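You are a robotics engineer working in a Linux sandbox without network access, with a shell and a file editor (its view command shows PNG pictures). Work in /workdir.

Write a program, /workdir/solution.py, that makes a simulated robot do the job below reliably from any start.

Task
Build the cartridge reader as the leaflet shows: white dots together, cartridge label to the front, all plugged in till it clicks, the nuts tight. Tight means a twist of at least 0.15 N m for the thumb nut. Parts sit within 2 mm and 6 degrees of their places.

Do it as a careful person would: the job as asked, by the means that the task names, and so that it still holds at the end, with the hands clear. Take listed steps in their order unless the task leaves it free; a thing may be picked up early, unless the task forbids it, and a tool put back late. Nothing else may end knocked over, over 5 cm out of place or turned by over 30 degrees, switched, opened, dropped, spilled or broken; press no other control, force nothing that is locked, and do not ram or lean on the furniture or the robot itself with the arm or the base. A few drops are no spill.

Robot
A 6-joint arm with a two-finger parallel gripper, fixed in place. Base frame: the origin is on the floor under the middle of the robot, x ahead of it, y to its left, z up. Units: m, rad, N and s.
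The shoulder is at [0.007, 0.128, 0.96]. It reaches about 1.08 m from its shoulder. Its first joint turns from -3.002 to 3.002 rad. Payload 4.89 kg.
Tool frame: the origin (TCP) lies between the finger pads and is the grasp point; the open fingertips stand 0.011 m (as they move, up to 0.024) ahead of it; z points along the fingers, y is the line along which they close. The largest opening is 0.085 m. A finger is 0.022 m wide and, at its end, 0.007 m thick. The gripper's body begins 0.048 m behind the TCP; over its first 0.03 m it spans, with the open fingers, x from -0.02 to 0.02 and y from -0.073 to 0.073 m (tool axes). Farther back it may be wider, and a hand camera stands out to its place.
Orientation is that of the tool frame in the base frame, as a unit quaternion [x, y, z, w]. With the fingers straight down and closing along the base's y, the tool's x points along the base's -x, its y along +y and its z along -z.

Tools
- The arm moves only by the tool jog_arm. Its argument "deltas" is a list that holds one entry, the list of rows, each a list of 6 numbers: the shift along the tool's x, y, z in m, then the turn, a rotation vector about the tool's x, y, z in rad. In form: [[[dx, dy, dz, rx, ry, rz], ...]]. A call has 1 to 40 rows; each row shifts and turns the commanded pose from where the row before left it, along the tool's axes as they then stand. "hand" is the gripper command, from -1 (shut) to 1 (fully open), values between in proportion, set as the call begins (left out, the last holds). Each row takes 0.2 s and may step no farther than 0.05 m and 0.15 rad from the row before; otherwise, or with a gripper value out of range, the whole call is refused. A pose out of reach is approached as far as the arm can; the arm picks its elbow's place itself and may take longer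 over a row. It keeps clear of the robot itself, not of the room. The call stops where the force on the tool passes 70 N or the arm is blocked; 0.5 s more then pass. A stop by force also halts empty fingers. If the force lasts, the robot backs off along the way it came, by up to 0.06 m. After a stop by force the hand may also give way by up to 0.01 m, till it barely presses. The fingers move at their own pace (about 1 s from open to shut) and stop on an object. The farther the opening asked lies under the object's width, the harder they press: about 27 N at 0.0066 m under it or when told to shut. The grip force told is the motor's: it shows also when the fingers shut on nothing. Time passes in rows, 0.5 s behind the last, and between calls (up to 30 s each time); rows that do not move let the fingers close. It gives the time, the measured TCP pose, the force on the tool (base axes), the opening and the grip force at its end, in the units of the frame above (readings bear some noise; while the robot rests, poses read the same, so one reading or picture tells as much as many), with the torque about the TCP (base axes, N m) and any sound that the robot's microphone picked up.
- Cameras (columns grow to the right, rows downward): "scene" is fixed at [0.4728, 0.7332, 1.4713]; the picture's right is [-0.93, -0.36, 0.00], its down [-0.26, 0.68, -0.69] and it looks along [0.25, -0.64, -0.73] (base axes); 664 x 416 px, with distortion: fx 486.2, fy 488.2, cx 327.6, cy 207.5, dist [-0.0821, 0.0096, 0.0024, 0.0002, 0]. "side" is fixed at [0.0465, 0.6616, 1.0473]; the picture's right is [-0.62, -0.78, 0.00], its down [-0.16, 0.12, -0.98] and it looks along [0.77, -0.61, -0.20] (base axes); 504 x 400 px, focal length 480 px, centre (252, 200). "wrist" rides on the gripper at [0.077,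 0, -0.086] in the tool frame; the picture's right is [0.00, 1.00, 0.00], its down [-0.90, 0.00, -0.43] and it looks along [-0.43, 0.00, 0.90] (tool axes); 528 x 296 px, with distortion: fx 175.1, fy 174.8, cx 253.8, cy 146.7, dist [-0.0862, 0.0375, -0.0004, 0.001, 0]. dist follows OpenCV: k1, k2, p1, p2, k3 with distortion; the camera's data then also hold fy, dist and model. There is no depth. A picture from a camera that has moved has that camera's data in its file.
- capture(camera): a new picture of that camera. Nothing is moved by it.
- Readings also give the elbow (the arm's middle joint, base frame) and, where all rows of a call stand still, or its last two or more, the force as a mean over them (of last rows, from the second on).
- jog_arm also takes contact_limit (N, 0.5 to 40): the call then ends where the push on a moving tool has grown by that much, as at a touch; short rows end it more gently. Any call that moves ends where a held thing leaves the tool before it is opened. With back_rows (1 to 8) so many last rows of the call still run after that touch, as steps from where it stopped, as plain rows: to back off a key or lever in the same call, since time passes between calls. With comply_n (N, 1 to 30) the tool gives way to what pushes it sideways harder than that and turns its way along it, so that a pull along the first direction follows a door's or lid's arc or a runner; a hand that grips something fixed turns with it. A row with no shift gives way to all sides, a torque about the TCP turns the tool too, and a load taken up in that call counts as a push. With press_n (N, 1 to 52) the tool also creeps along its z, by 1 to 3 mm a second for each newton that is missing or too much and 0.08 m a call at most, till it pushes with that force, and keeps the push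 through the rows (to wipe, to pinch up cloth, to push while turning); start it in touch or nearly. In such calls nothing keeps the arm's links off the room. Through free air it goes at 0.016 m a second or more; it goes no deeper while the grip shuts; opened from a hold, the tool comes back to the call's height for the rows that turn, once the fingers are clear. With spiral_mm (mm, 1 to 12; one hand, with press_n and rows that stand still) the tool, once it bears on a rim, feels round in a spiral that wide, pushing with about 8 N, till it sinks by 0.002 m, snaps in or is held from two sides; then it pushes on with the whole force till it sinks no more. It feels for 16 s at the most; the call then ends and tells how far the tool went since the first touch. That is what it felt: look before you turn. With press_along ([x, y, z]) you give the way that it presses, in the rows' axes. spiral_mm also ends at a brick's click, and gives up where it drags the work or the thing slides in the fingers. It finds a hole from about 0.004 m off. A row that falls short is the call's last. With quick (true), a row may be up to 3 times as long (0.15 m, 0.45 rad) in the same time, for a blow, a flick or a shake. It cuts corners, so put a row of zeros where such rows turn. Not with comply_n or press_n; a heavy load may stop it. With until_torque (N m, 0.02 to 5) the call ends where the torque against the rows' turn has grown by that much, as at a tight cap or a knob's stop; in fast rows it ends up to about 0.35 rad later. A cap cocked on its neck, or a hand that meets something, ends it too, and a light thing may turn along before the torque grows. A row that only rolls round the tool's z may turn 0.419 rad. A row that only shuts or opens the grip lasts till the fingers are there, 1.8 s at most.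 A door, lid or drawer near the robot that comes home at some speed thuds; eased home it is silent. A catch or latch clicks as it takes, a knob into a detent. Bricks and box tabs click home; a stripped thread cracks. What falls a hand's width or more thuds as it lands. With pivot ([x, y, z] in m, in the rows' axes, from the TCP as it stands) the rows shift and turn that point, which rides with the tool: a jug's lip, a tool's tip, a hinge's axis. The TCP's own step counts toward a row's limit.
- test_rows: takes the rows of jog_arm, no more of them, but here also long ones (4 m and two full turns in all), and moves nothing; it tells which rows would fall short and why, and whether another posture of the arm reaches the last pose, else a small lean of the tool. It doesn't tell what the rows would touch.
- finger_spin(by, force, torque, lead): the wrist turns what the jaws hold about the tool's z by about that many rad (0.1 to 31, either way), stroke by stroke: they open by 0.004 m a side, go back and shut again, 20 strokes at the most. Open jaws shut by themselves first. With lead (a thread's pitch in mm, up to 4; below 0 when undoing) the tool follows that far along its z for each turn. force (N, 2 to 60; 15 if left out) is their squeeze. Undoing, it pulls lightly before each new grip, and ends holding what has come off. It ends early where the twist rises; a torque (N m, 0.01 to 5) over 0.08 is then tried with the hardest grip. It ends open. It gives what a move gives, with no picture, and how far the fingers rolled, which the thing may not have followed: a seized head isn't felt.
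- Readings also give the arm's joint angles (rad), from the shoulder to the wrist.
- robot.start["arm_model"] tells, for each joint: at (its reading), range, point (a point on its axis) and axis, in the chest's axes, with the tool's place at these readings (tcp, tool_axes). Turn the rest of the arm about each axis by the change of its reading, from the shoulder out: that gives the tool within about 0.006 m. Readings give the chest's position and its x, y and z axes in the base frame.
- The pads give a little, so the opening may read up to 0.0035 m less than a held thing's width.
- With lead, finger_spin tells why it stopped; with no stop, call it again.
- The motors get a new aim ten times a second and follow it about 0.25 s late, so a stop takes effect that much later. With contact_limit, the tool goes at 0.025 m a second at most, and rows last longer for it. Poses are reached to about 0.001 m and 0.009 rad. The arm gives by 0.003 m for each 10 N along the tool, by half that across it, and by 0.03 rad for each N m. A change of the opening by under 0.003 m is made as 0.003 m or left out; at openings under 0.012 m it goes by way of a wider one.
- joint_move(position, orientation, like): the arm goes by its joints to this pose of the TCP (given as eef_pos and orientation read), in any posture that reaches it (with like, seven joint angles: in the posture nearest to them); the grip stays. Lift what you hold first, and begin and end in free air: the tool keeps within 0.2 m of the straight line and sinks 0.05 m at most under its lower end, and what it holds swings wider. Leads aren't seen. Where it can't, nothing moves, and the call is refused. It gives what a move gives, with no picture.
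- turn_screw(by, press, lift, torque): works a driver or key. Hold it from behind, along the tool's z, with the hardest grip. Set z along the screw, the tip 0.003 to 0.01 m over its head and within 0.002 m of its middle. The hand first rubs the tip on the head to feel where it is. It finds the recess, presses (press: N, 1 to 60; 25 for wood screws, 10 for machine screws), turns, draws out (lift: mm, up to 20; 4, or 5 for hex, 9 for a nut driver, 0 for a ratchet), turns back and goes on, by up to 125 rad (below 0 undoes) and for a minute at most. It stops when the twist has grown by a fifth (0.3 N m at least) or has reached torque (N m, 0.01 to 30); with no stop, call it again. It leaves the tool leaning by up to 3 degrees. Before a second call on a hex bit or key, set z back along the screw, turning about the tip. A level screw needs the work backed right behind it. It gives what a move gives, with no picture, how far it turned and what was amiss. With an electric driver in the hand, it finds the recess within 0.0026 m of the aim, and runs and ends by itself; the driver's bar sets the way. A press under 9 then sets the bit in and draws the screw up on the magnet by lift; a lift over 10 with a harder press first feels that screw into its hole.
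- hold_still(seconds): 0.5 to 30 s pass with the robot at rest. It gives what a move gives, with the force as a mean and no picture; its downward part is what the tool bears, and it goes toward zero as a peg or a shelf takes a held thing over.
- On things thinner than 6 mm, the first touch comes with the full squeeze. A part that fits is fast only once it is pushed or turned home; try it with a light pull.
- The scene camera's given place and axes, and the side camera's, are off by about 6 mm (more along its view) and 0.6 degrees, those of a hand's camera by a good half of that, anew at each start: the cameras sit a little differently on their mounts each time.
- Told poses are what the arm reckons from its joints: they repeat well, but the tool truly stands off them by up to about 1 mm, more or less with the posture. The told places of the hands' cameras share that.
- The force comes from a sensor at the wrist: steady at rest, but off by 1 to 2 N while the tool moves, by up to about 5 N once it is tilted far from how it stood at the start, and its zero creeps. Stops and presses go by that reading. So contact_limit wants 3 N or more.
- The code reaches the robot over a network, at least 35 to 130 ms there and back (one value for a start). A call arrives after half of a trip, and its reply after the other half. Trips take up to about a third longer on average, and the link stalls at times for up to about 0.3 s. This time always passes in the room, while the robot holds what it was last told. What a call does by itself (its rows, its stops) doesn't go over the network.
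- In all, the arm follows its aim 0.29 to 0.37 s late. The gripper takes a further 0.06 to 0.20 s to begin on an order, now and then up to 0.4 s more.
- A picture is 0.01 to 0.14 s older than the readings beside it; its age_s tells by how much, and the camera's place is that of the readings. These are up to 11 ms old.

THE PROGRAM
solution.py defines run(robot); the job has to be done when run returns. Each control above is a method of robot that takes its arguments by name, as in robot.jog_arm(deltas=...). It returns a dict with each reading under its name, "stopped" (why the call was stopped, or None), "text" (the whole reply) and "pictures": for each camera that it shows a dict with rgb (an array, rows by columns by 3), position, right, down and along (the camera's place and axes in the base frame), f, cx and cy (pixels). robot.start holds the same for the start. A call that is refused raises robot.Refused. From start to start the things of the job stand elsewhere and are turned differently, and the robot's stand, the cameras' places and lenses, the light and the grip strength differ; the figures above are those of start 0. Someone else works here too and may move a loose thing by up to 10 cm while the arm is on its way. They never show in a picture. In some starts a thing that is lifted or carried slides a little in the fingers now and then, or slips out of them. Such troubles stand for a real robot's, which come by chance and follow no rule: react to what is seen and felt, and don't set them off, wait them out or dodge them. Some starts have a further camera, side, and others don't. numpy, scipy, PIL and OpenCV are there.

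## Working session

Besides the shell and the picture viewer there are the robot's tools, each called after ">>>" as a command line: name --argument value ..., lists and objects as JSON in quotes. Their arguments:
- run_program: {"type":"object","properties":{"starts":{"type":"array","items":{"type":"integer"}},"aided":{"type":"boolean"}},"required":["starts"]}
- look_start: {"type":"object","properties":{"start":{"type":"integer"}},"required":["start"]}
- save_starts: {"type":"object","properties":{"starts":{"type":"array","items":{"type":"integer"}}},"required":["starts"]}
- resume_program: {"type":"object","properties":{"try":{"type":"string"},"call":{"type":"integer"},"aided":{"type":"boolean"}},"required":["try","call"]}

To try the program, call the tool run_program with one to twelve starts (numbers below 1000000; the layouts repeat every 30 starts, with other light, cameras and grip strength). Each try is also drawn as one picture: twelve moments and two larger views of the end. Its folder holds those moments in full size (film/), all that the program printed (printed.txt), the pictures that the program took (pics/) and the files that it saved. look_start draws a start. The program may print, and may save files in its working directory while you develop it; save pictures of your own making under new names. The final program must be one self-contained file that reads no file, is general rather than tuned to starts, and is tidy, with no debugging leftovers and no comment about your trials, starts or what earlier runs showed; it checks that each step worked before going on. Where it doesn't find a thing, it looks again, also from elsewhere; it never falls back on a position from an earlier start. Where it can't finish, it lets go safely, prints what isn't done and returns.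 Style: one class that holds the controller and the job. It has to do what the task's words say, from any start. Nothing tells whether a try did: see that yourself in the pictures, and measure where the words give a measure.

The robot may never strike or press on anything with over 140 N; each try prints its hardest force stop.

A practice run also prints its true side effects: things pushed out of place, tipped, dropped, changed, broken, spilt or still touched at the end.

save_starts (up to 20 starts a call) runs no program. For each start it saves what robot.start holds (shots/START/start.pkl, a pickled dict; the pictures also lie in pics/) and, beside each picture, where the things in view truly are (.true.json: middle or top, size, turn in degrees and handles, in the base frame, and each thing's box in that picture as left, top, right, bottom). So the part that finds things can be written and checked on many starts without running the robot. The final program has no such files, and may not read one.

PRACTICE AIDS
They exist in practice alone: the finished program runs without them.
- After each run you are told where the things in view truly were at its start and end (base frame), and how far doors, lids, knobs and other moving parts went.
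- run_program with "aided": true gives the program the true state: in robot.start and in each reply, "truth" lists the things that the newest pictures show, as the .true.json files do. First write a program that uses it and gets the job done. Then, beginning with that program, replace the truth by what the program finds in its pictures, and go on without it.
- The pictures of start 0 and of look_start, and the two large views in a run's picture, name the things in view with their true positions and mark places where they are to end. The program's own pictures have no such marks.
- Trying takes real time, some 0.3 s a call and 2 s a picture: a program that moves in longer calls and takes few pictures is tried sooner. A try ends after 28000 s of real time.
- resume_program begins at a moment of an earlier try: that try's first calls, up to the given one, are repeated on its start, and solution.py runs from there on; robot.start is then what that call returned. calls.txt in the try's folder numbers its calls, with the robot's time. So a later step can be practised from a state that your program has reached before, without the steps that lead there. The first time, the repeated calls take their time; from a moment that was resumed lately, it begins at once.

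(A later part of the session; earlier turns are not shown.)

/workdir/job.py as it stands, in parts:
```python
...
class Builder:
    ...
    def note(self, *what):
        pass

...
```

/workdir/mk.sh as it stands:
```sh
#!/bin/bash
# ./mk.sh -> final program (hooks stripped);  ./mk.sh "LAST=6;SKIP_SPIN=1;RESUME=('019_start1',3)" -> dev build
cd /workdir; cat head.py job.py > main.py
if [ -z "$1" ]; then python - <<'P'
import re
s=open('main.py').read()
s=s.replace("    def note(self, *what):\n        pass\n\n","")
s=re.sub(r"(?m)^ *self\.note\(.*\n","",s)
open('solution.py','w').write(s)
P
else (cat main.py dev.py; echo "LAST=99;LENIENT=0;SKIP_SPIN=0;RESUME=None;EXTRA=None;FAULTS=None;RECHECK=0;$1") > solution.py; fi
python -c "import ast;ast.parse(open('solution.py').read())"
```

```bash
cd /workdir && sed -n 520,1000p solution.py
```

```text
    """The board's rings, and from close by its dots, that the view shows: (view, point, pixel) for each."""
    marks = [(point, spot_mark(view, pose, point, 6.6, 2.5, reach)) for point in RINGS]
    if reach <= 3:
        marks += [(point, spot_mark(view, pose, point, 2.2, 0, reach)) for point in DOTS]
    return [(view, point, pixel) for point, pixel in marks if pixel is not None]


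def adjust(marks, pose, slack, eye_slack=None):
    """The pose that fits a part's marks, the camera's corrections if they may vary too, and the miss in pixels."""
    eye = marks[0][0].eye

    def corrections(x):
        return eye if eye_slack is None else x[6:] * eye_slack

    def misses(x):
        part = nudged(pose, x[:6] * slack)
        return np.concatenate([project(view, carry(part, point), corrections(x)) - pixel
                               for view, point, pixel in marks] + [.15 * x])

    start = np.zeros(6) if eye_slack is None else np.r_[np.zeros(6), eye / eye_slack]
    best = least_squares(misses, start, loss='soft_l1', f_scale=.3)
    return nudged(pose, best.x[:6] * slack), corrections(best.x), np.sqrt(np.mean(best.fun[:2 * len(marks)] ** 2))


def read_dot(views, kind, pose, slack):
    """The exact pose of a chip or module by its white dot, or None where that doesn't show."""
    point = next(np.r_[outline.mean(0), high] for outline, _, high, name in MODELS[kind] if name == 'white')
    marks = [(view, point, spot_mark(view, pose, point, 2.2, 0, 3.4)) for view in views]
    marks = [mark for mark in marks if mark[2] is not None]
    if len(marks) < .7 * len(views):
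        return None
    pose, _, miss = adjust(marks, pose, np.array(slack))
    return pose if miss < .6 else None


def rim_ridge(view, kind, lines):
    """How clearly the rim crosses each inner point of lines that run outward, and which lines show it at all."""
    red, green, _ = cv2.split(sample(view, view.rgb, lines, cv2.INTER_CUBIC))
    if kind == 'cover':
        ridge = red[:, 8:-8] - np.maximum(red[:, :-16], red[:, 16:])
    else:
        purple = np.cumsum(np.clip(red - green, -70, 15), 1)
        ridge = (2 * purple[:, 8:-8] - purple[:, :-16] - purple[:, 16:]) / 8
    free = sample(view, view.free, lines, cv2.INTER_NEAREST)
    ridge = ridge * free[:, :-16] * free[:, 16:]
    return ridge, np.flatnonzero(free[:, len(free.T) // 2] & (ridge.max(1) > 15))


def read_rim(views, kind, start, slack, widest=14):
    """The exact pose of a plate by its rim, a bright line on the cover and an edge of colour on the board, or None."""
    outward = np.repeat([[1., 0, 0], [-1, 0, 0], [0, 1, 0], [0, -1, 0]], 12, 0)
    along = outward[:, [1, 0, 2]] * np.tile(np.linspace(-.8, .8, 12), 4)[:, None]
    half, middle = RIMS[kind]
    rim = (outward + along) * half + middle
    pose, change = start, np.zeros(6)
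    for reach in np.geomspace(widest, 2, 4):
        lines = carry(pose, rim[:, None] + outward[:, None] * np.arange(-reach - 2, reach + 2.1, .25)[:, None])
        hits = []
        for view in views:
            ridge, seen = rim_ridge(view, kind, lines)
            camera = nudged(view.told, view.eye)[:3, 3]
            hits += [(camera, lines[k, 8 + ridge[k].argmax()], rim[k], outward[k]) for k in seen]
        if len(hits) < 6 * len(views):
            return None
        cameras, points, rims, normals = np.swapaxes(hits, 0, 1)

        def misses(x):
            near, far = seen_from(nudged(start, x * slack), [cameras, points])
            met = near + (far - near) * ((rims - near) / (far - near))[:, 2:]
            return np.r_[((met - rims) * normals).sum(1), .3 * x]

        best = least_squares(misses, change, loss='cauchy', f_scale=reach / 7)
        pose, change = nudged(start, best.x * slack), best.x
    agreeing = np.abs(normals[np.abs(best.fun[:-6]) < .6, :2]).sum(0)
    return pose if agreeing.min() >= 6 * len(views) else None


# Measuring things by fitting their models

def patches_of(views, solids, pose):
    """The parts of the views around a model, with each pixel's place in an ideal camera."""
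    patches = []
    for view in views:
        pixels = project(view, carry(pose, corners(*solids)))
        left, top = np.maximum(pixels.min(0) - 8, 0).astype(int)
        right, bottom = np.minimum(pixels.max(0) + 9, view.free.shape[::-1]).astype(int)
        if min(right - left, bottom - top) < 12:
            continue
        focal, centre = view.focal * (1 + view.eye[8] / 100), view.centre + view.eye[6:8]
        lens = np.array([[focal[0], 0, centre[0]], [0, focal[1], centre[1]], [0, 0, 1]])
        raw = np.mgrid[top:bottom, left:right][::-1].reshape(2, -1).T.astype(np.float32)
        ideal = cv2.undistortPoints(raw[:, None], lens, view.dist)[:, 0] * focal[0]
        patches.append(SimpleNamespace(
            rgb=view.rgb[top:bottom, left:right].transpose(2, 0, 1).copy(), free=view.free[top:bottom, left:right],
            grid=np.float32([*ideal.T, np.ones(len(ideal))]), focal=focal[0], camera=nudged(view.told, view.eye)))
    return patches


def coverage(grid, polygons):
    """How much of each pixel lies inside all of the convex polygons."""
    lines = []
    for polygon in polygons:
        hull = cv2.convexHull(polygon.astype(np.float32))[:, 0]
        edge = np.roll(hull, -1, 0) - hull
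        normal = edge[:, ::-1] * np.float32([-1, 1]) / (np.hypot(*edge.T)[:, None] + 1e-9)
        lines.append(np.c_[normal, -(normal * hull).sum(1)])
    return np.clip((np.concatenate(lines) @ grid).min(0) + .5, 0, 1)


def render(patch, solids, pose):
    """Each pixel's share of the background and of each solid's side and end."""
    local = np.linalg.inv(patch.camera) @ pose
    height = np.linalg.inv(local)[2, 3]
    shares = np.zeros((1 + 2 * len(solids), patch.free.size), np.float32)
    shares[0] = 1
    for k, solid in enumerate(solids):
        low, high = solid[1:3]
        points = carry(local, corners(solid))
        bottom, top = np.split(points[:, :2] / points[:, 2:] * patch.focal, 2)
        if high > low:
            layers = [[np.r_[bottom, top]], [top] if height > high else [bottom] if height < low else []]
        elif height < low:
            layers = []
        else:
            layers = [[bottom], [bottom, top]] if high < low else [[], [top]]
        for index, polygons in enumerate(layers, 1 + 2 * k):
            if polygons:
                cover = coverage(patch.grid, polygons)
                shares[:index] *= 1 - cover
                shares[index] = cover
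    return shares.reshape(-1, *patch.free.shape)


def smooth(images, sigma):
    return np.array([blurred(image, sigma) for image in images])


def paint(patch, image, shares):
    """The colours, slowly varying over each face, that explain the image best."""
    flat, free = shares.reshape(len(shares), -1), patch.free.ravel()
    pixels = image.reshape(3, -1).T
    colours = np.linalg.solve((flat * free) @ flat.T + .1 * np.eye(len(flat)),
                              (flat * free) @ pixels + .1 * pixels.mean(0)).astype(np.float32)
    rest = image - (colours.T @ flat).reshape(image.shape)
    fields = np.broadcast_to(colours[:, :, None, None], (len(flat), *image.shape)).copy()
    for field, face in zip(fields, shares):
        pure = np.float32(face > .93) * patch.free
        if pure.sum() > 30:
            local = smooth([*(rest * pure), pure], 2.5)
            field += local[:3] / (local[3] + .01)
    return fields


def fit(patches, solids, start, slack, blurs=(1.5, 1.5, 1, 1, .5, .5, 0, 0, 0, 0)):
    """The pose near start in which the model explains the patches best, and the misfit that is left.

    slack tells how far each of the pose's six figures is expected to be off.
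    """
    slack = np.array(slack, float)
    size = max(np.abs(solid[0]).max() for solid in solids)
    probes = np.diag([.2] * 3 + [10 / size] * 3)[slack > 0]
    pose, misfit = start, 0
    for blur in blurs:
        sigma = np.hypot(.7, blur)
        stiffness = np.diag(slack[slack > 0] ** -2.)
        pull = -stiffness @ step_between(start, pose)[slack > 0]
        misfit = 0
        for patch in patches:
            image = smooth(patch.rgb, blur) if blur else patch.rgb
            sharp = render(patch, solids, pose)
            shares = smooth(sharp, sigma)
            fields = paint(patch, image, shares)
            rest = image - np.einsum('kij,kcij->cij', shares, fields)
            changes = [render(patch, solids, nudged(pose, probe)) - sharp for probe in probes]
            slopes = np.array([smooth(np.einsum('kij,kcij->cij', change, fields), sigma).ravel() / probe.sum()
                               for change, probe in zip(changes, probes)])
            squares = (rest ** 2).sum(0)
            weights = np.tile((patch.free / (squares + 30 ** 2)).ravel(), 3) / sigma ** 2
            stiffness += (slopes * weights) @ slopes.T
            pull += (slopes * weights) @ rest.ravel()
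            misfit += (patch.free * np.log1p(squares / 30 ** 2)).sum()
        step = np.zeros(6)
        step[slack > 0] = 1.4 * np.linalg.solve(stiffness, pull)
        pose = nudged(pose, step)
    return SimpleNamespace(pose=pose, misfit=misfit)


def refine(views, solids, start, *options):
    """The pose near start in which the model explains the views best."""
    return fit(patches_of(views, solids, start), solids, start, *options).pose


class Unfinished(Exception):
    """The job can't go on."""


class Setback(Exception):
    """The part at hand has to be fetched anew."""


class Builder:
    """Moves the arm, finds the parts with the hand camera and builds the cartridge reader."""

    def __init__(self, robot):
        self.robot, self.reply = robot, robot.start
        # The commanded pose, whether a touch has left it uncertain, and the part in the fingers.
        self.aim, self.adrift, self.held = self.tool, True, None
        # The hand camera's corrections: of its pose and lens, of its colours, and of its told place.
        self.eye, self.gains, self.gaps = np.zeros(9), np.ones(3, np.float32), []
        # The latest four views, those of the work as last accepted, and those of the whole bench.
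        self.views, self.record, self.overview, self.surveys = [], [], [], 0
        # What stands where, the sightings that were followed up, and the steps that are done.
        self.base, self.mat, self.standing, self.struck_off, self.done = None, None, {}, [], []
        self.headroom = 0
        self.begin_step()

    def begin_step(self):
        # Where the part was taken and where it was last known to be, and the grips that failed.
        self.home, self.lost, self.bumps = None, None, []
        # What the robot has told and heard, and how often the part has slid or was gripped again in its seat.
        self.told, self.tight, self.slides, self.regrips = '', False, 0, 0

    # The arm

    @property
    def tool(self):
        pose = frame(np.array(self.reply['eef_pos']) * 1000)
        pose[:3, :3] = Rotation.from_quat(self.reply['orientation']).as_matrix()
        return pose

    @property
    def opening(self):
        return self.reply['width'] * 1000

    @property
    def push(self):
        return self.reply['ft_force'][2]

    def height_over(self, goal):
        return self.tool[2, 3] - goal[2, 3]

    def call(self, control, **arguments):
        """Runs one of the robot's controls and watches the held part. Tells whether the call ran to its end."""
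        self.reply = getattr(self.robot, control)(**arguments)
        self.told += self.reply['text']
        if self.reply['stopped'] or 'out of reach' in self.reply['text'] or {'press_n', 'lead'} & set(arguments):
            self.aim, self.adrift = self.tool, True
        if self.held and (self.opening < self.held.width - 5 or 'left the tool' in self.reply['text']):
            self.headroom = HEADROOM.get(self.held.kind, 0)
            self.aim, self.adrift, self.lost = self.tool, True, (self.tool @ self.held.pose)[:3, 3]
            raise Setback('it slipped out of the fingers')
        return not self.reply['stopped']

    def move(self, goal, stride=45, opening=None, **options):
        """Goes straight to the goal, turning the wrist within its range. Tells whether it got there."""
        ends = np.array([self.aim, goal])
        headings = [swing(pose[:3, 3]) + twist(pose) for pose in ends]
        leans = Rotation.from_matrix([(pose @ hand_pose(0, turn).T)[:3, :3] for turn, pose in zip(headings, ends)])
        way, lean = np.linalg.norm(ends[1, :3, 3] - ends[0, :3, 3]), np.degrees((leans[0].inv() * leans[1]).magnitude())
        rolls_only = way + lean + 180 - tilt_of(goal) < 1e-4
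        count = int(max(way / stride, (np.ptp(headings) + lean) / (23 if rolls_only else 8))) + 1
        poses = []
        for along in np.linspace(0, 1, count + 1):
            pose = frame([1 - along, along] @ ends[:, :3, 3])
            pose[:3, :3] = Slerp([0, 1], leans)(along).as_matrix()
            poses.append(pose @ hand_pose(0, np.interp(along, [0, 1], headings)))
        units = np.repeat([1e-3, np.pi / 180], 3)
        rows = [(step_between(a, b) * units).round(7).tolist() for a, b in zip(poses, poses[1:])] + [[0.] * 6]
        if opening is not None:
            options['hand'] = opening / 42.5 - 1
        self.aim = goal
        return all(self.call('jog_arm', deltas=[rows[k:k + 38]], **options) for k in range(0, len(rows), 38))

    def settle(self, goal):
        """Goes to a pose close by in free air, exactly, also where a touch has left the aim uncertain."""
        if np.abs(step_between(self.aim, goal)).max() > .01:
            self.move(goal)
        if self.adrift or np.abs(step_between(goal, self.tool)).max() > 1.2:
            self.adrift = False
            try:
                self.call('joint_move', position=(goal[:3, 3] / 1000).tolist(), like=self.reply['joint angles'],
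                          orientation=Rotation.from_matrix(goal[:3, :3]).as_quat().tolist())
            except self.robot.Refused:
                self.adrift = True

    def travel(self, goal, opening=None):
        """Goes to a pose by a way on which the fingers and what they hold clear the studs."""
        hanging = 24 if self.opening < 80 or (opening or 85) < 80 else 12
        for pose in (self.aim, goal) if self.held else ():
            hanging = max(hanging, pose[2, 3] - body(self.held.kind, pose @ self.held.pose)[:, 2].min())
        level = (BENCH if self.base is None else self.base[2, 3]) + 70 + hanging + self.headroom
        if apart(self.aim, goal) > 3 or abs(wrap(yaw_of(goal) - yaw_of(self.aim))) > 5:
            if self.aim[2, 3] < level - .1:
                self.move(shifted(self.aim, UP * (level - self.aim[2, 3])), 30)
            self.move(shifted(goal, UP * max(level - goal[2, 3], 0)), opening=opening)
        elif opening is not None:
            self.move(goal, opening=opening)
        self.settle(goal)

    def feel(self, goal, limit=6):
        """Goes gently to the goal or to the first touch. Tells how far short it ends."""
        self.move(goal, 5, contact_limit=limit)
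        self.adrift = True
        return np.linalg.norm(self.tool[:3, 3] - goal[:3, 3])

    def press(self, force, **options):
        """Pushes straight down."""
        down = (-self.aim[2, :3]).tolist()
        if self.call('jog_arm', deltas=[[[0.] * 6] * 8], press_n=force, press_along=down, **options):
            self.aim = shifted(self.aim, UP * -GIVE * self.push)

    def set_opening(self, opening):
        self.call('jog_arm', deltas=[[[0.] * 6]], hand=min(opening, 85) / 42.5 - 1)

    def let_go(self):
        """Eases off, never so far that it pulls, opens a little and draws the fingers back along their length."""
        if self.held:
            held, self.held = self.held, None
            while self.push > 6 and self.height_over(self.aim) > 1:
                self.move(shifted(self.aim, UP * .6 * GIVE * self.push))
            self.set_opening(max(self.opening, held.width) + (14 if held.kind in PLATES else 7))
            self.move(self.aim @ frame(UP * -35), 12)

    # Looking, and finding the work

    def look(self):
        picture = self.robot.capture(camera='wrist')['pictures']['wrist']
        self.gaps.append(np.array(picture['position']) * 1000 - (self.tool @ MOUNT)[:3, 3])
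        return make_view(picture, np.mean(self.gaps, 0), self.opening, self.eye, self.gains)

    def look_from(self, pose):
        """A view with open fingers from a pose, or from as near to it as the arm reaches."""
        while overreach(pose) > 0:
            pose = shifted(pose, -5 * pose[:3, 3] * [1, 1, 0] / np.hypot(*pose[:2, 3]))
        self.travel(pose, None if self.opening > 80 else 85)
        return self.look()

    def look_around(self, place, height=82):
        """Four views of a place, one from each side."""
        above = np.r_[place[:2], self.base[2, 3] + max(height, 82 + self.headroom)]
        turns = [-135, -45, 45, 135][::-1 if twist(self.aim) > 0 else 1]
        self.views = [self.look_from(hand_pose(above, swing(above) + turn)) for turn in turns]
        return self.views

    def look_at_work(self):
        return self.look_around(self.base[:3, 3], 112)

    def survey(self):
        """Takes pictures of the whole bench; each time from other places."""
        heading, ahead = (0, 25, -25)[self.surveys % 3], 20 * (self.surveys % 2)
        stations = [(x + ahead, y * side, 0) for x, side in ((-160, 1), (-10, -1)) for y in (280, 0, -280)]
        camera = hand_pose(UP * 156, heading) @ frame((-77, 0, 0))
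        self.overview = [self.look_from(self.base @ frame(station) @ camera) for station in stations]
        self.surveys, self.struck_off = self.surveys + 1, []
        self.list_standing()

    def list_standing(self):
        """Notes the tall loose parts, which the fingers have to stay clear of."""
        loose = [kind for kind in ('cover', 'cartridge') if kind not in dict(self.done)]
        self.standing = {kind: pose for kind in loose
                         for pose in self.sightings(self.overview, kind, self.base[:3, 3], (220, 460))[:1]}

    def relief(self, points, least=0):
        """The height of the known things under points; only of those that are at least that wide."""
        things = [('mat', self.mat), ('base', self.base), *self.standing.items()]
        things += [(kind, self.base @ frame(place)) for kind, place in self.done]
        height = np.full(points.shape[:-1], self.mat[2, 3] - 4)
        for kind, pose in things:
            local = seen_from(pose, points)[..., :2]
            for outline, low, high, *_ in MODELS.get(kind, []) + BULK.get(kind, []):
                under = ((local > outline.min(0) - 1.2) & (local < outline.max(0) + 1.2)).all(-1)
                if np.ptp(outline, axis=0).min() >= least:
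                    height = np.where(under, np.maximum(height, pose[2, 3] + max(low, high)), height)
        return height

    def off_work(self, pose):
        """How far beside the base a pose is."""
        return (np.abs(step_between(self.base, pose)[:2]) - [63, 86]).max()

    def find_base(self):
        """Finds the base roughly, from high above the bench."""
        for x, y in ((600, 90), (500, -150), (500, 300), (700, -150), (700, 300)):
            view = self.look_from(hand_pose([x, y, BENCH + 356], 0, -8))
            if min(view.shades['mat'].mean(), view.shades['table'].mean()) < .01:
                continue
            self.gains = self.gains * colour_balance(view)
            for score, pose in search([self.look()], 'base', np.array([x + 130., y, BENCH]), (280, 330))[:1]:
                if score > .65:
                    self.base = self.mat = frame(pose[:3, 3], wrap(2 * yaw_of(pose)) / 2)
                    return
        raise Unfinished("the base wasn't found")

    def calibrate(self):
        """Works out how the hand camera truly sits, from views of the board's rings."""
        stances = (-60, 40, -30, 107), (0, 10, 0, 150), (60, 40, -30, 107), (90, 15, 0, 87)
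        for _ in range(3):
            rough = self.locate('board')
            place, views = np.r_[rough[:2, 3], BENCH + 9], list(self.views)
            for turn, angle, lean, height in stances:
                pose = hand_pose(place + UP * height, swing(place) + turn, lean)
                camera = (pose @ MOUNT)[:3, 3] - place
                back = frame(yaw=yaw_of(pose))[:3, 0] * camera[2] * np.tan(np.radians(angle))
                views.append(self.look_from(shifted(pose, -back - camera * [1, 1, 0])))
            if self.read_board(views, rough, np.repeat([5, .5, 1], 3)) is not None:
                return
            self.eye[:] = 0
        raise Unfinished("the hand camera couldn't be checked against the board")

    def read_board(self, views, pose, eye_slack=None):
        """The board's exact pose by its rings and dots, or None where they don't agree."""
        for reach in (18, 8, 3, 2):
            marks = [mark for view in (views[:4] if reach > 8 else views) for mark in board_marks(view, pose, reach)]
            if len(marks) < 6:
                return None
            pose, self.eye[:], miss = adjust(marks, pose, np.full(6, 10), eye_slack)
        dots = sum(point[0] in DOTS[:, 0] for _, point, _ in marks)
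        purple = shade_plans(views, ['purple'], pose @ frame(UP * 8.6), (55, 80), 4.).mean()
        return pose if miss < .5 and len(marks) >= 3 * len(views) and dots >= 4 and purple > .2 else None

    def measure_base(self):
        """Finds the bare base exactly, with its yellow strip at the front."""
        for _ in range(3):
            views = self.look_at_work()
            ways = [pose @ frame(yaw=turn) for _, pose in search(views, 'base', self.base[:3, 3], (40, 40))[:1]
                    for turn in (0, 180)]
            strips = [shade_plans(views, ['brass'], pose @ frame((-59, 0, 10)), (8, 30), 1.).mean() for pose in ways]
            if max(strips, default=0) < .2:
                self.find_base()
                continue
            start = ways[np.argmax(strips)]
            self.base = refine(views, MODELS['base'], start, (5, 5, 5, 0, 0, 3), (3, 2, 1, 1, .5, 0, 0))
            if self.track_studs([]):
                self.mat = self.base
                return
        raise Unfinished("the base's studs weren't found")

    def track_studs(self, things):
        """Follows the base by its studs, with these spacers on them. Tells whether they agree."""
        base, found = self.base, []
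        for _ in range(2):
            base = refine(self.views, MODELS['base'], base, (5, 5, 0, 0, 0, 3), (3, 2, 1, .5))
        for stud in STUDS:
            spaced = any(np.allclose(place[:2], stud[:2]) for _, place in things)
            solids = [(disc(13.2), 10, 19.8), (disc(4), 19.8, 55)] if spaced else [(disc(4), 10, 55)]
            found.append(refine(self.views, solids, base @ frame(stud), (2, 2, 0, 0, 0, 0))[:3, 3])
        best = least_squares(lambda x: (carry(base @ frame((*x[:2], 0), x[2]), STUDS) - found).ravel(), np.zeros(3))
        agreed = np.abs(best.fun).max() < 1.2
        if agreed:
            self.base = base @ frame((*best.x[:2], 0), best.x[2])
        return agreed

    def track_base(self, things):
        """Follows the base with these things on it: by the uppermost plate if that is down, else by its studs."""
        plates = [(kind, place) for kind, place in things if kind in PLATES]
        if not plates:
            self.track_studs(things)
            return
        kind, place = plates[-1]
        pose, highest = self.measure(kind, self.base @ frame(place)), place[2] + (22 if kind == 'board' else 10)
        if pose is not None and pose[2, 3] < self.base[2, 3] + highest and tilt_of(pose) < 6:
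            self.base = frame([*carry(pose, np.negative(place))[:2], self.base[2, 3]], yaw_of(pose))

    # Finding the parts

    def upright(self, views, kind, middle, half, least=1.):
        """Where the views show small parts of a kind standing on the bench, the likeliest first."""
        return [pose for score, pose in search(views, kind, np.r_[middle[:2], self.base[2, 3]], half)
                if score > KINDS[kind].score * least and self.off_work(pose) > 0]

    def sightings(self, views, kind, middle, half, least=1.):
        """Where the views show loose parts of a kind, whichever way up."""
        if kind in PLATES or kind == 'cartridge' and not self.upright(views, kind, middle, half, 1.8):
            score, pose = search_outline(views, kind, np.r_[middle[:2], self.base[2, 3]], half)
            if score > (KINDS[kind].score if kind in PLATES else .8):
                return [pose]
        found = [] if kind in PLATES else self.upright(views, kind, middle, half, least)
        if kind in PINS and not found:
            return [self.lying(views, kind, lump) for lump in self.footprints(views, kind, middle, max(half))]
        return self.on_edge(views, middle, half) if kind == 'cartridge' and not found else found

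    def on_edge(self, views, middle, half):
```

```bash
cd /workdir && sed -n 1000,1580p solution.py
```

```text
    def on_edge(self, views, middle, half):
        """Where the views show the cartridge standing on any of its edges, on the mat or on the work."""
        found = [pair for level in (self.base[2, 3], self.relief(self.base[:3, 3], 100))
                 for pair in search(views, 'cartridge_edge', np.r_[middle[:2], level], half, False)]
        score, pose = max(found, key=lambda pair: pair[0], default=(0, self.base))
        face = carry(pose, [[(0, y, z) for y in (-12, 0, 12) for z in (15, 25, 35)]])
        sides = [seen_from(pose, view.told[:3, 3])[0] for view in views]
        label = [sample(view, view.rgb[..., 1] - view.rgb[..., 0], face).mean() for view in views]
        return [pose @ frame(yaw=180 * (np.cov(sides, label)[0, 1] > 0))] if score > .3 else []

    def footprints(self, views, kind, middle, half):
        """The patches of ground that something of a kind's length and colour covers, whichever way up it lies."""
        (points, low), (_, high) = (room_map(views, [*middle[:2], self.mat[2, 3] + z], half, 'ground') for z in (3, 9))
        colour, size = next(solid[3] for solid in MODELS[kind] if solid[3]), size_of(kind)
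        found = [lump for lump in lumps(points, (low * high == 0) & (self.relief(points) < self.mat[2, 3] + 8), 2)
                 if -9 < lump.length - size[1] < 8 and lump.width < size[0] + (8 if kind in PINS else 48)]
        for lump in found:
            lump.colour = share(views, colour, lump.points)
        return sorted((lump for lump in found if lump.colour.mean() > .15), key=lambda lump: -lump.colour.mean())

    def lying(self, views, kind, lump):
        """The pose of a chip or module by its footprint: upright if its dot shows, else on its back or its side."""
        spot, heading = lump.pose[:3, 3] - UP * 3, yaw_of(lump.pose)
        for turn in (0, 180):
            pose = read_dot(views, kind, frame(spot, heading + turn), (3, 3, 1, 0, 0, 6))
            if pose is not None:
                return pose
        coloured = 4 * lump.colour.sum() / np.prod(size_of(kind)[:2])
        top = np.average(seen_from(lump.pose, lump.points)[:, 0], weights=lump.colour)
        return laid(kind, spot, heading + 180 * (top > 0), 180 if coloured > .56 else 90)

    def stray(self, kind):
        """The rough pose of a part that the latest inspection shows fallen on or against the work, or None."""
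        if kind in PLATES:
            return None
        top, size = self.relief(self.base[:3, 3], 100), np.sort(size_of(kind))
        seats = [self.base @ frame(place) for name, place in STEPS if name == kind and kind in ROUND]
        maps = [room_map(self.views, [*self.base[:2, 3], top + rise], 130, 'same') for rise in range(6, 27, 2)]
        layers = [list(lumps(points, same == 0)) for points, same in maps]
        for lump in layers[1] if kind == 'cartridge' else ():
            if lump.length > 30 and lump.width < 26 and self.off_work(lump.pose) < 25:
                return frame([*lump.pose[:2, 3], self.base[2, 3] + 6], yaw_of(lump.pose))
        changes = [lump for layer in layers for lump in layer if self.off_work(lump.pose) < 0
                   and lump.length < size[2] + 14 and 12 * len(lump.points) > size[0] * size[2]
                   and all(apart(lump.pose, seat) > 7 for seat in seats)]
        found, beside = [lump for lump in changes if lump.length > .7 * size[2]], []
        if not found and kind not in ROUND:
            found = beside = [lump for lump in self.footprints(self.views, kind, self.base[:3, 3], 140)
                              if self.off_work(lump.pose) < 22]
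        for lump in layers[3] if kind in PINS and not found else ():
            if len(lump.points) > 35 and -10 < self.off_work(lump.pose) < 25:
                middle = [*lump.pose[:2, 3], self.mat[2, 3] + size[2] / 2]
                return frame(middle, yaw_of(self.base), 0, 80) @ frame(-waist(kind))
        if not found and not changes:
            return None
        pose = max(found or changes, key=lambda lump: len(lump.points)).pose
        spot = np.r_[pose[:2, 3], self.mat[2, 3] if beside else max(top, pose[2, 3] - 10)]
        return laid(kind, spot, yaw_of(pose) + 90, 90) if kind == 'cartridge' else frame(spot, yaw_of(pose))

    def close_in(self, kind, place, least):
        """Follows a sighting till the hand hovers above the part. Tells its rough pose, or None."""
        for _ in range(3):
            found = self.sightings(self.look_around(place), kind, place, (120, 120), least)
            if not found:
                break
            pose = min(found, key=lambda pose: apart(pose, frame(place)))
            if apart(pose, frame(place)) < 20:
                return pose
            place = pose[:3, 3]
        return None

    def locate(self, kind):
        """Hovers above a loose part of that kind, with four views of it at hand, and tells its rough pose."""
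        lost, self.lost = self.lost, None
        for surveys, least in enumerate((1, 1, .7, .5)):
            if surveys:
                self.survey()
            places = [] if lost is None else [self.base[:3, 3] if surveys else lost]
            for pose in self.sightings(self.overview, kind, carry(self.base, [-10, 0, 0]), (220, 460), least):
                if kind in PLATES or all(name != kind or apart(pose, other) > 8 for name, other in self.struck_off):
                    places.append(pose[:3, 3])
            for place in places:
                self.struck_off.append((kind, frame(place)))
                pose = self.close_in(kind, place, least)
                if pose is not None:
                    self.struck_off.append((kind, pose))
                    return pose
        raise Unfinished(f"the {kind} wasn't found")

    def rests(self, kind, pose):
        """The ways in which a part on pins may rest on the known things around a pose."""
        across, along = PINS[kind]
        feet = np.array([(x, y, 0 if abs(x) == across else 3.5)
                         for x in np.linspace(-across, across, 7) for y in np.linspace(-along, along, 21)])
        level, planes, poses = frame(pose[:3, 3], yaw_of(pose)), np.c_[np.ones(len(feet)), feet[:, :2]], []
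        for shift in ((0, 0, 0), (3.5, 0, 0), (-3.5, 0, 0), (0, 3.5, 0), (0, -3.5, 0)):
            ground = self.relief(carry(level, feet + shift)) - feet[:, 2]
            height, *slopes = linprog([1, 0, 0], -planes, -ground, bounds=(None, None)).x
            pitch, roll = np.degrees(np.arctan(slopes)) * [-1, 1]
            rest = frame([*pose[:2, 3], height], yaw_of(pose), pitch, roll)
            if all(np.abs(step_between(other, rest)).max() > 2 for other in poses):
                poses.append(rest)
        return poses

    def measure(self, kind, pose):
        """The exact pose of a part that the latest views show near a pose, or None."""
        if kind == 'board':
            return self.read_board(self.views, pose)
        if kind == 'cover':
            return read_rim(self.views, kind, pose, np.full(6, 5))
        if tilt_of(pose) > 45:
            return pose
        solids, turn = MODELS[kind], 0 if kind in ROUND else 6
        pose = frame([*pose[:2, 3], self.relief(pose[:3, 3], 100)], yaw_of(pose))
        patches = patches_of(self.views, solids, pose)

        def best(starts, slack=(3, 3, 3, 15, 15, turn), model=solids):
            return min((fit(patches, model, start, slack) for start in starts), key=lambda result: result.misfit)

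        if kind in PINS:
            starts = [shifted(rest, -8 * rest[:3, 2] * [1, 1, 0]) for rest in self.rests(kind, pose)]
            return best(starts, (3, 3, .2, 0, 0, turn)).pose
        starts = [shifted(pose, UP * rise) for rise in ((0, 4, 8, 12) if pose[2, 3] > self.mat[2, 3] + 1 else (0,))]
        leaning = [pose @ frame(UP * 9, yaw, 25) @ frame(UP * -9) for yaw in range(0, 360, 90) if kind == 'spacer']
        free = best(starts + leaning)
        if kind in ROUND:
            middle = carry(pose, UP * KINDS[kind].width / 2)
            lying = best([tipped(kind, middle, yaw, 90) for yaw in range(0, 180, 45)])
            head = best(starts, model=HEADS.get(kind, solids))
            if lying.misfit < 1.1 * min(free.misfit, head.misfit):
                return lying.pose
            if head.misfit < .88 * free.misfit:
                return frame(carry(head.pose, UP * solids[0][2]), 0, 180)
        uneven = np.ptp(self.relief(lattice(pose, 12, 3))) > 1
        if tilt_of(free.pose) > (7 if uneven else 18):
            return free.pose
        top = UP * solids[-1][1]
        return best([frame(carry(free.pose, top) - top, yaw_of(free.pose))], (3, 3, 1, 0, 0, turn)).pose

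    # Taking and putting down

    def failures_at(self, part):
        return sum(apart(bump, part) < 30 for bump in self.bumps)

    def opening_for(self, part, width):
        """How far the fingers open for a part; wider where grips have failed."""
        return min(width + (10, 30, 20)[self.failures_at(part) % 3], 85)

    def clutter_around(self, kind, part):
        """The places near a part where something else covers the ground."""
        points, bare = room_map(self.views, part[:3, 3], 50, 'ground')
        own = np.abs(seen_from(part, points)[..., :2]) < np.abs(MODELS[kind][0][0]).max(0) + 5
        clutter = points[(morphed(bare, cv2.MORPH_CLOSE, 3) == 0) & ~own.all(-1)]
        if tilt_of(part) > 45:
            return clutter[np.linalg.norm(clutter - carry(part, waist(kind)), axis=1) > size_of(kind).max() * .7 + 3]
        return clutter

    def choose_grip(self, kind, part):
        """The grip with most room for the fingers: the part's pose, the tool's, and whether the grip is a plain one."""
        clutter, options = self.clutter_around(kind, part), []
        for pose, tips in grips(kind, part, yaw_of(self.mat)):
            width = width_of(kind, pose, tips)
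            tip, odd = tip_ahead(width), width != size_of(kind)[int(tilt_of(part) > 45)]
            farthest = width_of(kind, pose, tips @ frame(yaw=90)) / 2 + 2 if kind in PINS or width > 50 else 8
            offsets = [offset for offset in (0, 4, -4, 8, -8, 13, -13, 18, -18) if abs(offset) <= farthest]
            for offset, lean in product(offsets, (0, 14, -14, 28, -28) if kind in PINS else (0,)):
                tool = within_reach(tips @ frame((offset, 0, 0), 0, lean) @ frame(UP * -tip), tip)
                sweep = finger_sweep(tool, width, self.opening_for(part, width))
                if kind in PLATES:
                    rise = max(0, KINDS[kind].tips[2] - seen_from(part, sweep)[:, 2].min())
                else:
                    rise = max(0, (self.relief(sweep) + 1.2 - sweep[:, 2]).max())
                low = sweep[sweep[:, 2] < sweep[:, 2].min() + 10]
                gap = np.linalg.norm(low[:, None, :2] - clutter[:, :2], axis=-1).min(initial=6)
                bumped = sum(apart(tool, bump) < 3 and abs(wrap(2 * (yaw_of(tool) - yaw_of(bump)))) < 50
                             for bump in self.bumps)
                plain = np.allclose(tool @ frame(UP * tip), tips) and rise < 1.5 and not odd
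                cost = 1.5 * rise + 2 * (not plain) + 2 * odd + (abs(offset) + abs(lean)) / 10 - gap / 2 + 4 * bumped
                options.append((cost + abs(twist(tool)) / 100, pose, shifted(tool, UP * rise), plain))
        return min(options, key=lambda option: option[0])[1:]

    def close_on(self, kind, part, goal):
        """Brings the open fingers to the goal and shuts them on the part. Tells whether that went as planned."""
        width, above = width_of(kind, part, goal), max(self.base[2, 3] + 94 + self.headroom - goal[2, 3], 30)
        self.travel(goal @ frame(UP * -above), self.opening_for(part, width))
        self.lost = part[:3, 3]
        hindered = self.feel(goal) > 3
        if hindered:
            self.bumps.append(goal)
            # Where that keeps happening, a part that stands out over its neighbours is taken by its top.
            overlap = body(kind, part)[:, 2].max() - carry(self.tool, UP * tip_ahead(width))[2]
            if kind in HEADROOM or overlap < 3.5 or self.failures_at(part) < 3:
                self.move(self.aim @ frame(UP * -20))
                self.survey()
                raise Setback('the fingers met something')
            self.move(self.aim @ frame(-UP))
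        planned = np.linalg.inv(goal) @ part
        reached = step_between(planned, np.linalg.inv(self.tool) @ part)
        self.set_opening(0)
        expected = abs(self.opening - width) < 3
        self.held = SimpleNamespace(kind=kind, width=width if expected else self.opening, seen=None,
                                    pose=planned @ frame((0, *reached[1:3])))
        if not could_be(kind, self.opening):
            self.bumps.append(goal)
            raise Setback('the grip missed it')
        if self.home is None or kind not in PLATES:
            self.home = part
        self.lost, self.headroom = None, 0
        return expected and not hindered

    def grasp(self, kind, part):
        """Takes hold of a part that has just been measured. Tells whether the grip is fit for the next move."""
        part, goal, plain = self.choose_grip(kind, part)
        expected = self.close_on(kind, part, goal)
        if kind in PLATES or tilt_of(part) > 45 or not expected:
            return expected
        self.held.seen = self.see_hold()
        off = np.full(6, np.inf) if self.held.seen is None else step_between(self.held.pose, self.held.seen)
        return plain and abs(off[0]) < .9 and abs(off[1]) < 2 and abs(self.opening - self.held.width) < 1.5

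    def see_hold(self):
        """The held part's pose in the tool's frame, as the hand camera sees it, or None."""
        kind, view = self.held.kind, self.look()
        pose = view.tool @ self.held.pose
        if kind in PLATES:
            pose = read_rim([view], kind, pose, np.array([.5, 3, 3, 3, 2 if kind == 'board' else .5, .5]), 8)
            marks = board_marks(view, pose, 3) if kind == 'board' and pose is not None else []
            if marks:
                pose = adjust(marks, pose, np.array([.3, 1, .5, 1, .5, .5]))[0]
        elif kind in PINS:
            pose = read_dot([view], kind, pose, (5, 5, 0, 0, 0, 0))
        else:
            pose = refine([view], MODELS[kind], pose, (0, 2, 0, 0, 0, 0))
        return None if pose is None else np.linalg.inv(view.tool) @ pose

    def lift(self, height):
        """Raises the held part. A plug that takes the board along is pushed down again."""
        kind, start = self.held.kind, self.tool
        seats = [self.base @ frame(place) for name, place in STEPS if name == kind and KINDS[kind].push]
        before = self.look() if any(apart(start @ self.held.pose, seat) < 8 for seat in seats) else None
        self.move(shifted(start, UP * height), 8)
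        if before and came_along(before, self.look(), self.base @ frame(UP * 21.5)):
            self.feel(start)
            self.push_home()
            raise Setback('it is jammed in its socket')
< truncated lines 246-261 >
...y, with the tool at the goal."""
        self.travel(shifted(goal, UP * 12))
        self.feel(shifted(goal, UP * -.5), 4)
        self.lost = carry(goal @ self.held.pose, waist(self.held.kind))
        self.let_go()

    def put_back(self):
        self.put_down(self.home @ np.linalg.inv(self.held.pose))

    def put_at(self, spot, tool):
        """Puts the held part down on a spot, with the hand turned like tool."""
        kind, part = self.held.kind, tool @ self.held.pose
        middle = carry(part, RIMS[kind][1] if kind in PLATES else waist(kind))
        lowest = np.r_[body(kind, part), finger_sweep(tool, self.opening, self.opening)][:, 2].min()
        self.put_down(shifted(tool, spot - [*middle[:2], lowest]))

    def relocate(self, lay_over=False):
        """Puts the held part on a free, flat place; if asked so askew that it lies down, with its front up."""
        kind, held, spot = self.held.kind, self.held.pose, self.free_spot(self.tool[:3, 3])
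        if lay_over:
            tool = hand_pose(spot, swing(spot) + 90, 30) @ frame(roll=np.copysign(20, held[1, 0]))
        elif tilt_of(self.home) > 45:
            tool = hand_pose(spot, swing(spot))
        elif kind in ROUND:
            tool = hand_pose(spot, swing(spot), np.clip(np.degrees(np.arctan2(held[0, 2], -held[2, 2])), -15, 15))
        else:
            tool = frame(spot, yaw_of(self.aim @ held)) @ np.linalg.inv(held)
        self.put_at(spot, tool)

    def stand_up(self):
        """Turns the held part from its side or head upright, a quarter at a time, where the hand has room to lean."""
        kind, fallen = self.held.kind, 90 * round(tilt_of(self.home) / 90)
        near = carry(self.mat, [-125, 200, 0])
        self.travel(hand_pose(near + [70, 0, 140], swing(near)))
        self.views = [self.look()]
        spot = self.free_spot(near, True)
        heading = swing(spot) + (150 if swing(spot) > 0 else -150)
        self.put_at(spot, tipped(kind, spot, heading, fallen) @ np.linalg.inv(self.held.pose))
        for tilt in range(fallen, 0, -90):
            part, width = laid(kind, spot, heading, tilt), size_of(kind)[1]
            turn = 90 if kind == 'cartridge' else 70 if tilt == 90 else 80 if kind in ROUND else 93
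            beyond = 5 * (kind == 'display' and tilt > 90)
            aside = 4 * (kind in ROUND and tilt == 90) + 2 * (kind in PINS)
            tips = hand_pose(carry(part, waist(kind)), heading, 60 - turn - beyond) @ frame((aside, 0, 3))
            goal = tips @ frame(UP * -tip_ahead(width))
            rise = max(spot[2] + 1 - finger_sweep(goal, width, width)[:, 2].min(), 0)
            self.close_on(kind, part, shifted(goal, UP * rise))
            self.lift(30)
            self.put_at(spot, hand_pose(spot, heading, 60 + beyond))

    def pluck(self, kind, rough):
        """Moves a part that has fallen awkwardly to the open mat, unless it turns out to lie free."""
        self.lost, views = rough[:3, 3], self.look_around(rough[:3, 3])
        if kind not in PINS or self.off_work(rough) < 0 or not self.sightings(views, kind, self.lost, (45, 45)):
            self.grasp(kind, self.measure(kind, rough) if kind in ROUND else rough)
            self.lift(15)
            self.relocate(lay_over=kind not in ROUND and rough[2, size_of(kind).argmax()] > .7)

    def covered(self, kind, part):
        """Whether the loose cover stands over a part, or so near that grips fail."""
        if kind in PLATES or 'cover' not in self.standing:
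            return False
        half, middle = RIMS['cover']
        outside = np.abs(seen_from(self.standing['cover'], body(kind, part)) - middle) - half
        return outside[:, :2].max(1).min() < 10 * self.failures_at(part)

    def uncover(self, part):
        """Puts the loose cover aside."""
        self.home = None
        self.fetch('cover')
        self.relocate()
        self.survey()
        self.lost = part[:3, 3]

    def fetch(self, kind):
        """Takes a part of that kind so that it sits square in the fingers."""
        for tries in range(8):
            rough = self.locate(kind)
            if self.covered(kind, rough):
                self.uncover(rough)
                continue
            self.standing.pop(kind, None)
            if kind != 'cartridge':
                for pose in self.upright(self.views, 'cartridge', rough[:3, 3], (90, 90))[:1]:
                    self.standing['cartridge'] = pose
            elif tilt_of(rough) < 45 and not self.upright(self.views, kind, rough[:3, 3], (9, 9), .5):
                self.pluck(kind, rough)
                continue
            part = self.measure(kind, rough)
            if part is None:
                self.lost, self.headroom = rough[:3, 3], min(self.headroom + 25, 130)
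                continue
            square = self.grasp(kind, part)
            self.lift(15)
            rests = [part, *(self.rests(kind, part) if kind in PINS else [])]
            flat = max(map(tilt_of, rests)) < 1 and part[2, 3] < self.mat[2, 3] + 3
            if kind not in PLATES and tilt_of(part) > 45:
                (self.stand_up if square else self.relocate)()
            elif kind in HEADROOM or flat and (square or tries > 2 and self.held.width == KINDS[kind].width):
                return
            else:
                self.relocate()
        raise Setback("it couldn't be taken squarely")

    # Putting in

    def seated(self, seat):
        """The tool's pose with the held part in its seat."""
        if self.held.kind in ROUND:
            unwind = twist(self.aim) if apart(self.aim, seat) > 10 else 0
            seat = frame(seat[:3, 3], yaw_of(self.aim @ self.held.pose) - unwind)
        return seat @ np.linalg.inv(self.held.pose)

    def bring(self, seat):
        """Holds the part just over its seat's mouth and looks how it sits in the fingers."""
        kind, held, goal = self.held.kind, self.held, self.seated(seat)
        if kind in PLATES and apart(self.aim, goal) > 20:
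            level = frame(self.base[:3, 3] + UP * 75, yaw_of(self.aim @ held.pose)) @ np.linalg.inv(held.pose)
            self.travel(shifted(level, (self.base - level)[:3, 3] * [1, 1, 0]))
        self.travel(shifted(goal, UP * (KINDS[kind].depth + 9)))
        seen = self.see_hold()
        if seen is None:
            slid = kind in PLATES
        elif kind in PLATES:
            held.pose, slid = seen, False
        else:
            slid = all(np.abs(step_between(pose, seen)).max() > KINDS[kind].play
                       for pose in (held.pose, held.seen) if pose is not None)
        if slid and self.slides < 3:
            self.slides += 1
            self.put_back()
            raise Setback('it sits askew in the fingers')

    def slide_on(self, goal):
        """Lowers the held part over its stud or studs. Tells whether it is down, or for a nut, down to the thread."""
        kind = self.held.kind
        down, on_top = 6.5 if kind == 'nut' else 3, KINDS[kind].depth - 3.5
        for force in (8, 11, 14, 17):
            self.feel(shifted(goal, -UP), 4)
            if self.height_over(goal) > down:
                self.press(force)
            if self.height_over(goal) > on_top:
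                self.press(8, spiral_mm=4 if kind in ROUND else 3)
            if self.height_over(goal) <= down:
                return True
            if self.height_over(goal) > on_top and force > 8:
                break
            goal = shifted(self.tool, UP * -self.height_over(goal))
        return False

    def plug_in(self, goal):
        """Tries the held part around its seat with light pushes and pushes it home. Tells whether it went in."""
        kind = KINDS[self.held.kind]
        hover = kind.depth + 4
        for across, along in PROBES:
            aim = goal @ frame((along, across, 0))
            self.settle(shifted(aim, UP * hover))
            self.feel(aim, 4)
            touch = self.height_over(goal)
            self.press(13)
            if self.clicked() or self.height_over(goal) < max(kind.bite, min(touch, kind.bite + 4) - 2.4):
                self.push_home()
                return True
            hover = self.height_over(goal) + 4
            self.move(shifted(self.tool, UP * 4))
        return False

    def clicked(self):
        """Whether the plug was heard to snap in, and not to pop out since."""
        return self.told.rfind('snap') > self.told.rfind('pop')

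    def push_home(self):
        """Pushes the held plug till it clicks. Tells whether it did."""
        for more in (0, 6, 10):
            if not self.clicked():
                self.press(KINDS[self.held.kind].push + more)
        return self.clicked()

    def insert(self, seat):
        """Puts the held part into its seat, or back where it came from unless it hangs on the studs."""
        kind = KINDS[self.held.kind]
        self.bring(seat)
        goal = self.seated(seat)
        self.settle(shifted(goal, UP * (kind.depth + 4)))
        if not (self.plug_in if kind.push else self.slide_on)(goal):
            if kind.push or self.height_over(goal) > kind.depth - 7:
                self.lift(max(kind.depth + 9 - self.height_over(goal), 10))
                self.put_back()
            raise Setback("it wouldn't go into its place")

    def reseat(self, kind, part, seat):
        """Takes hold of a part that rests over its seat and brings it home, or else takes it away again."""
        push = KINDS[kind].push
        self.grasp(kind, part)
        self.regrips += 1
        if push and self.clicked():
            self.press(push + 6)
        elif not (self.push_home() if push else self.slide_on(self.seated(seat)) or self.regrips < 3):
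            self.lift(KINDS[kind].depth + 9)
            self.relocate()

    def tighten(self):
        """Spins the held nut down till it takes the twist; with a harder squeeze if it should be down by then."""
        self.held = None
        for squeeze in (15, 15, 15, 25, 35, 45):
            if not self.tight:
                self.call('finger_spin', by=31, force=squeeze, lead=.8, torque=TWIST)
                self.tight = 'rose to the torque' in self.reply['text']
        self.move(shifted(self.aim, UP * 35), 12)

    # Checking

    def spot(self, kind, seat):
        """The pose of a part that the latest views show at its seat or just over it, or None."""
        if kind in PLATES:
            return self.measure(kind, seat)
        if kind in PINS:
            poses = [read_dot(self.views, kind, shifted(seat, UP * rise), (5, 5, 5, 0, 0, 0)) for rise in (0, 4)]
            return next((pose for pose in poses if pose is not None), None)
        found = [pair for rise in (0, 5) for pair in search(self.views, kind, seat[:3, 3] + UP * rise, (8, 8), False)]
        score, pose = max(found, key=lambda pair: pair[0], default=(0, seat))
        outline, _, high, _ = MODELS[kind][0]
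        same = share(self.views, 'same', carry(seat, np.c_[.7 * outline, np.full(len(outline), high)])).mean()
        if score < KINDS[kind].score * .6 or same > .55:
            return None
        solids = [MODELS[kind][0], (disc(4), 9.8, 45)] if kind == 'spacer' else MODELS[kind]
        return refine(self.views, solids, frame(pose[:3, 3], yaw_of(seat)), (3, 3, 3, 0, 0, 0))

    def inspect(self, kind, place):
        """Looks at the work and follows the base. Tells the part's pose if it is at its place or just over it."""
        for view in self.look_at_work():
            if kind == 'cartridge':
                view.shades['same'] = 1 - morphed(np.uint8(view.shades['orange']), cv2.MORPH_CLOSE, 25)
            else:
                view.shades['same'] = unchanged(view, self.record)
        self.track_base(self.done)
        pose = self.spot(kind, self.base @ frame(place))
        if pose is None:
            return None
        if kind in ('spacer', *PLATES):
            self.track_base([*self.done, (kind, place)])
        off = step_between(self.base @ frame(place), pose)
        return pose if np.hypot(*off[:2]) < 2.5 and abs(off[5]) < 6 else None

    def standing_off(self, kind, place, pose):
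        """How far a part stands over its seat."""
        if pose is None:
            return np.inf
        return abs(pose[2, 3] - self.base[2, 3] - place[2]) + max(tilt_of(pose) - .5, 0) * 2 * (kind in PLATES)

    def accept(self, kind, height):
        """Whether a part is home, by what was heard and felt and by its height over its seat."""
        if KINDS[kind].push:
            return self.clicked() and (self.regrips > 0 or not 1.6 < height < np.inf)
        if kind == 'nut':
            return self.tight and height < 2.5
        return height < 2

    # The job

    def prepare(self):
        """Gets to know the bench, the camera and the bare base."""
        self.find_base()
        self.survey()
        self.calibrate()
        self.measure_base()
        self.record = self.look_at_work()
        self.list_standing()

    def install(self, kind, place):
        """Puts a part of that kind in its place, makes it fast and checks it."""
        self.begin_step()
        resting, stray, deadline = None, None, self.reply['time'] + PATIENCE
        while self.reply['time'] < deadline:
            self.tight = False
            try:
                if stray is not None and self.failures_at(stray) < 5:
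                    self.pluck(kind, stray)
                if resting is None:
                    self.fetch(kind)
                    self.insert(self.base @ frame(place))
                else:
                    self.reseat(kind, resting, self.base @ frame(place))
                if kind == 'nut' and self.held:
                    self.tighten()
            except Setback as setback:
                print(f'Another try at the {kind}: {setback}.')
            self.let_go()
            resting = self.inspect(kind, place)
            if self.accept(kind, self.standing_off(kind, place, resting)):
                self.done.append((kind, place))
                self.record = self.views
                return
            stray = self.stray(kind) if resting is None else None
            if self.lost is None:
                self.lost = carry(self.base, place)
        raise Unfinished(f"the {kind} couldn't be put in its place")

    def withdraw(self):
        """Puts back what is still held, and clears the work."""
        with suppress(Setback, self.robot.Refused):
            if self.held:
                self.put_back()
        self.let_go()
        self.move(shifted(self.aim, UP * 80))

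    def build(self):
        try:
            self.prepare()
            for kind, place in STEPS:
                self.install(kind, place)
            print('The cartridge reader is built.')
        except Exception as trouble:  # Whatever ends the job, the hand has to let go safely.
            print(f'Stopped: {trouble}. Not done:', ', '.join(kind for kind, _ in STEPS[len(self.done):]))
        self.withdraw()


def run(robot):
    Builder(robot).build()
```

```bash
cd /workdir && ./mk.sh && grep -c "note(\|truth\|FAULTS" solution.py; md5sum solution.py
```

```text
0
1867fb4f55a3c0694bc493954dc52db3  solution.py
```

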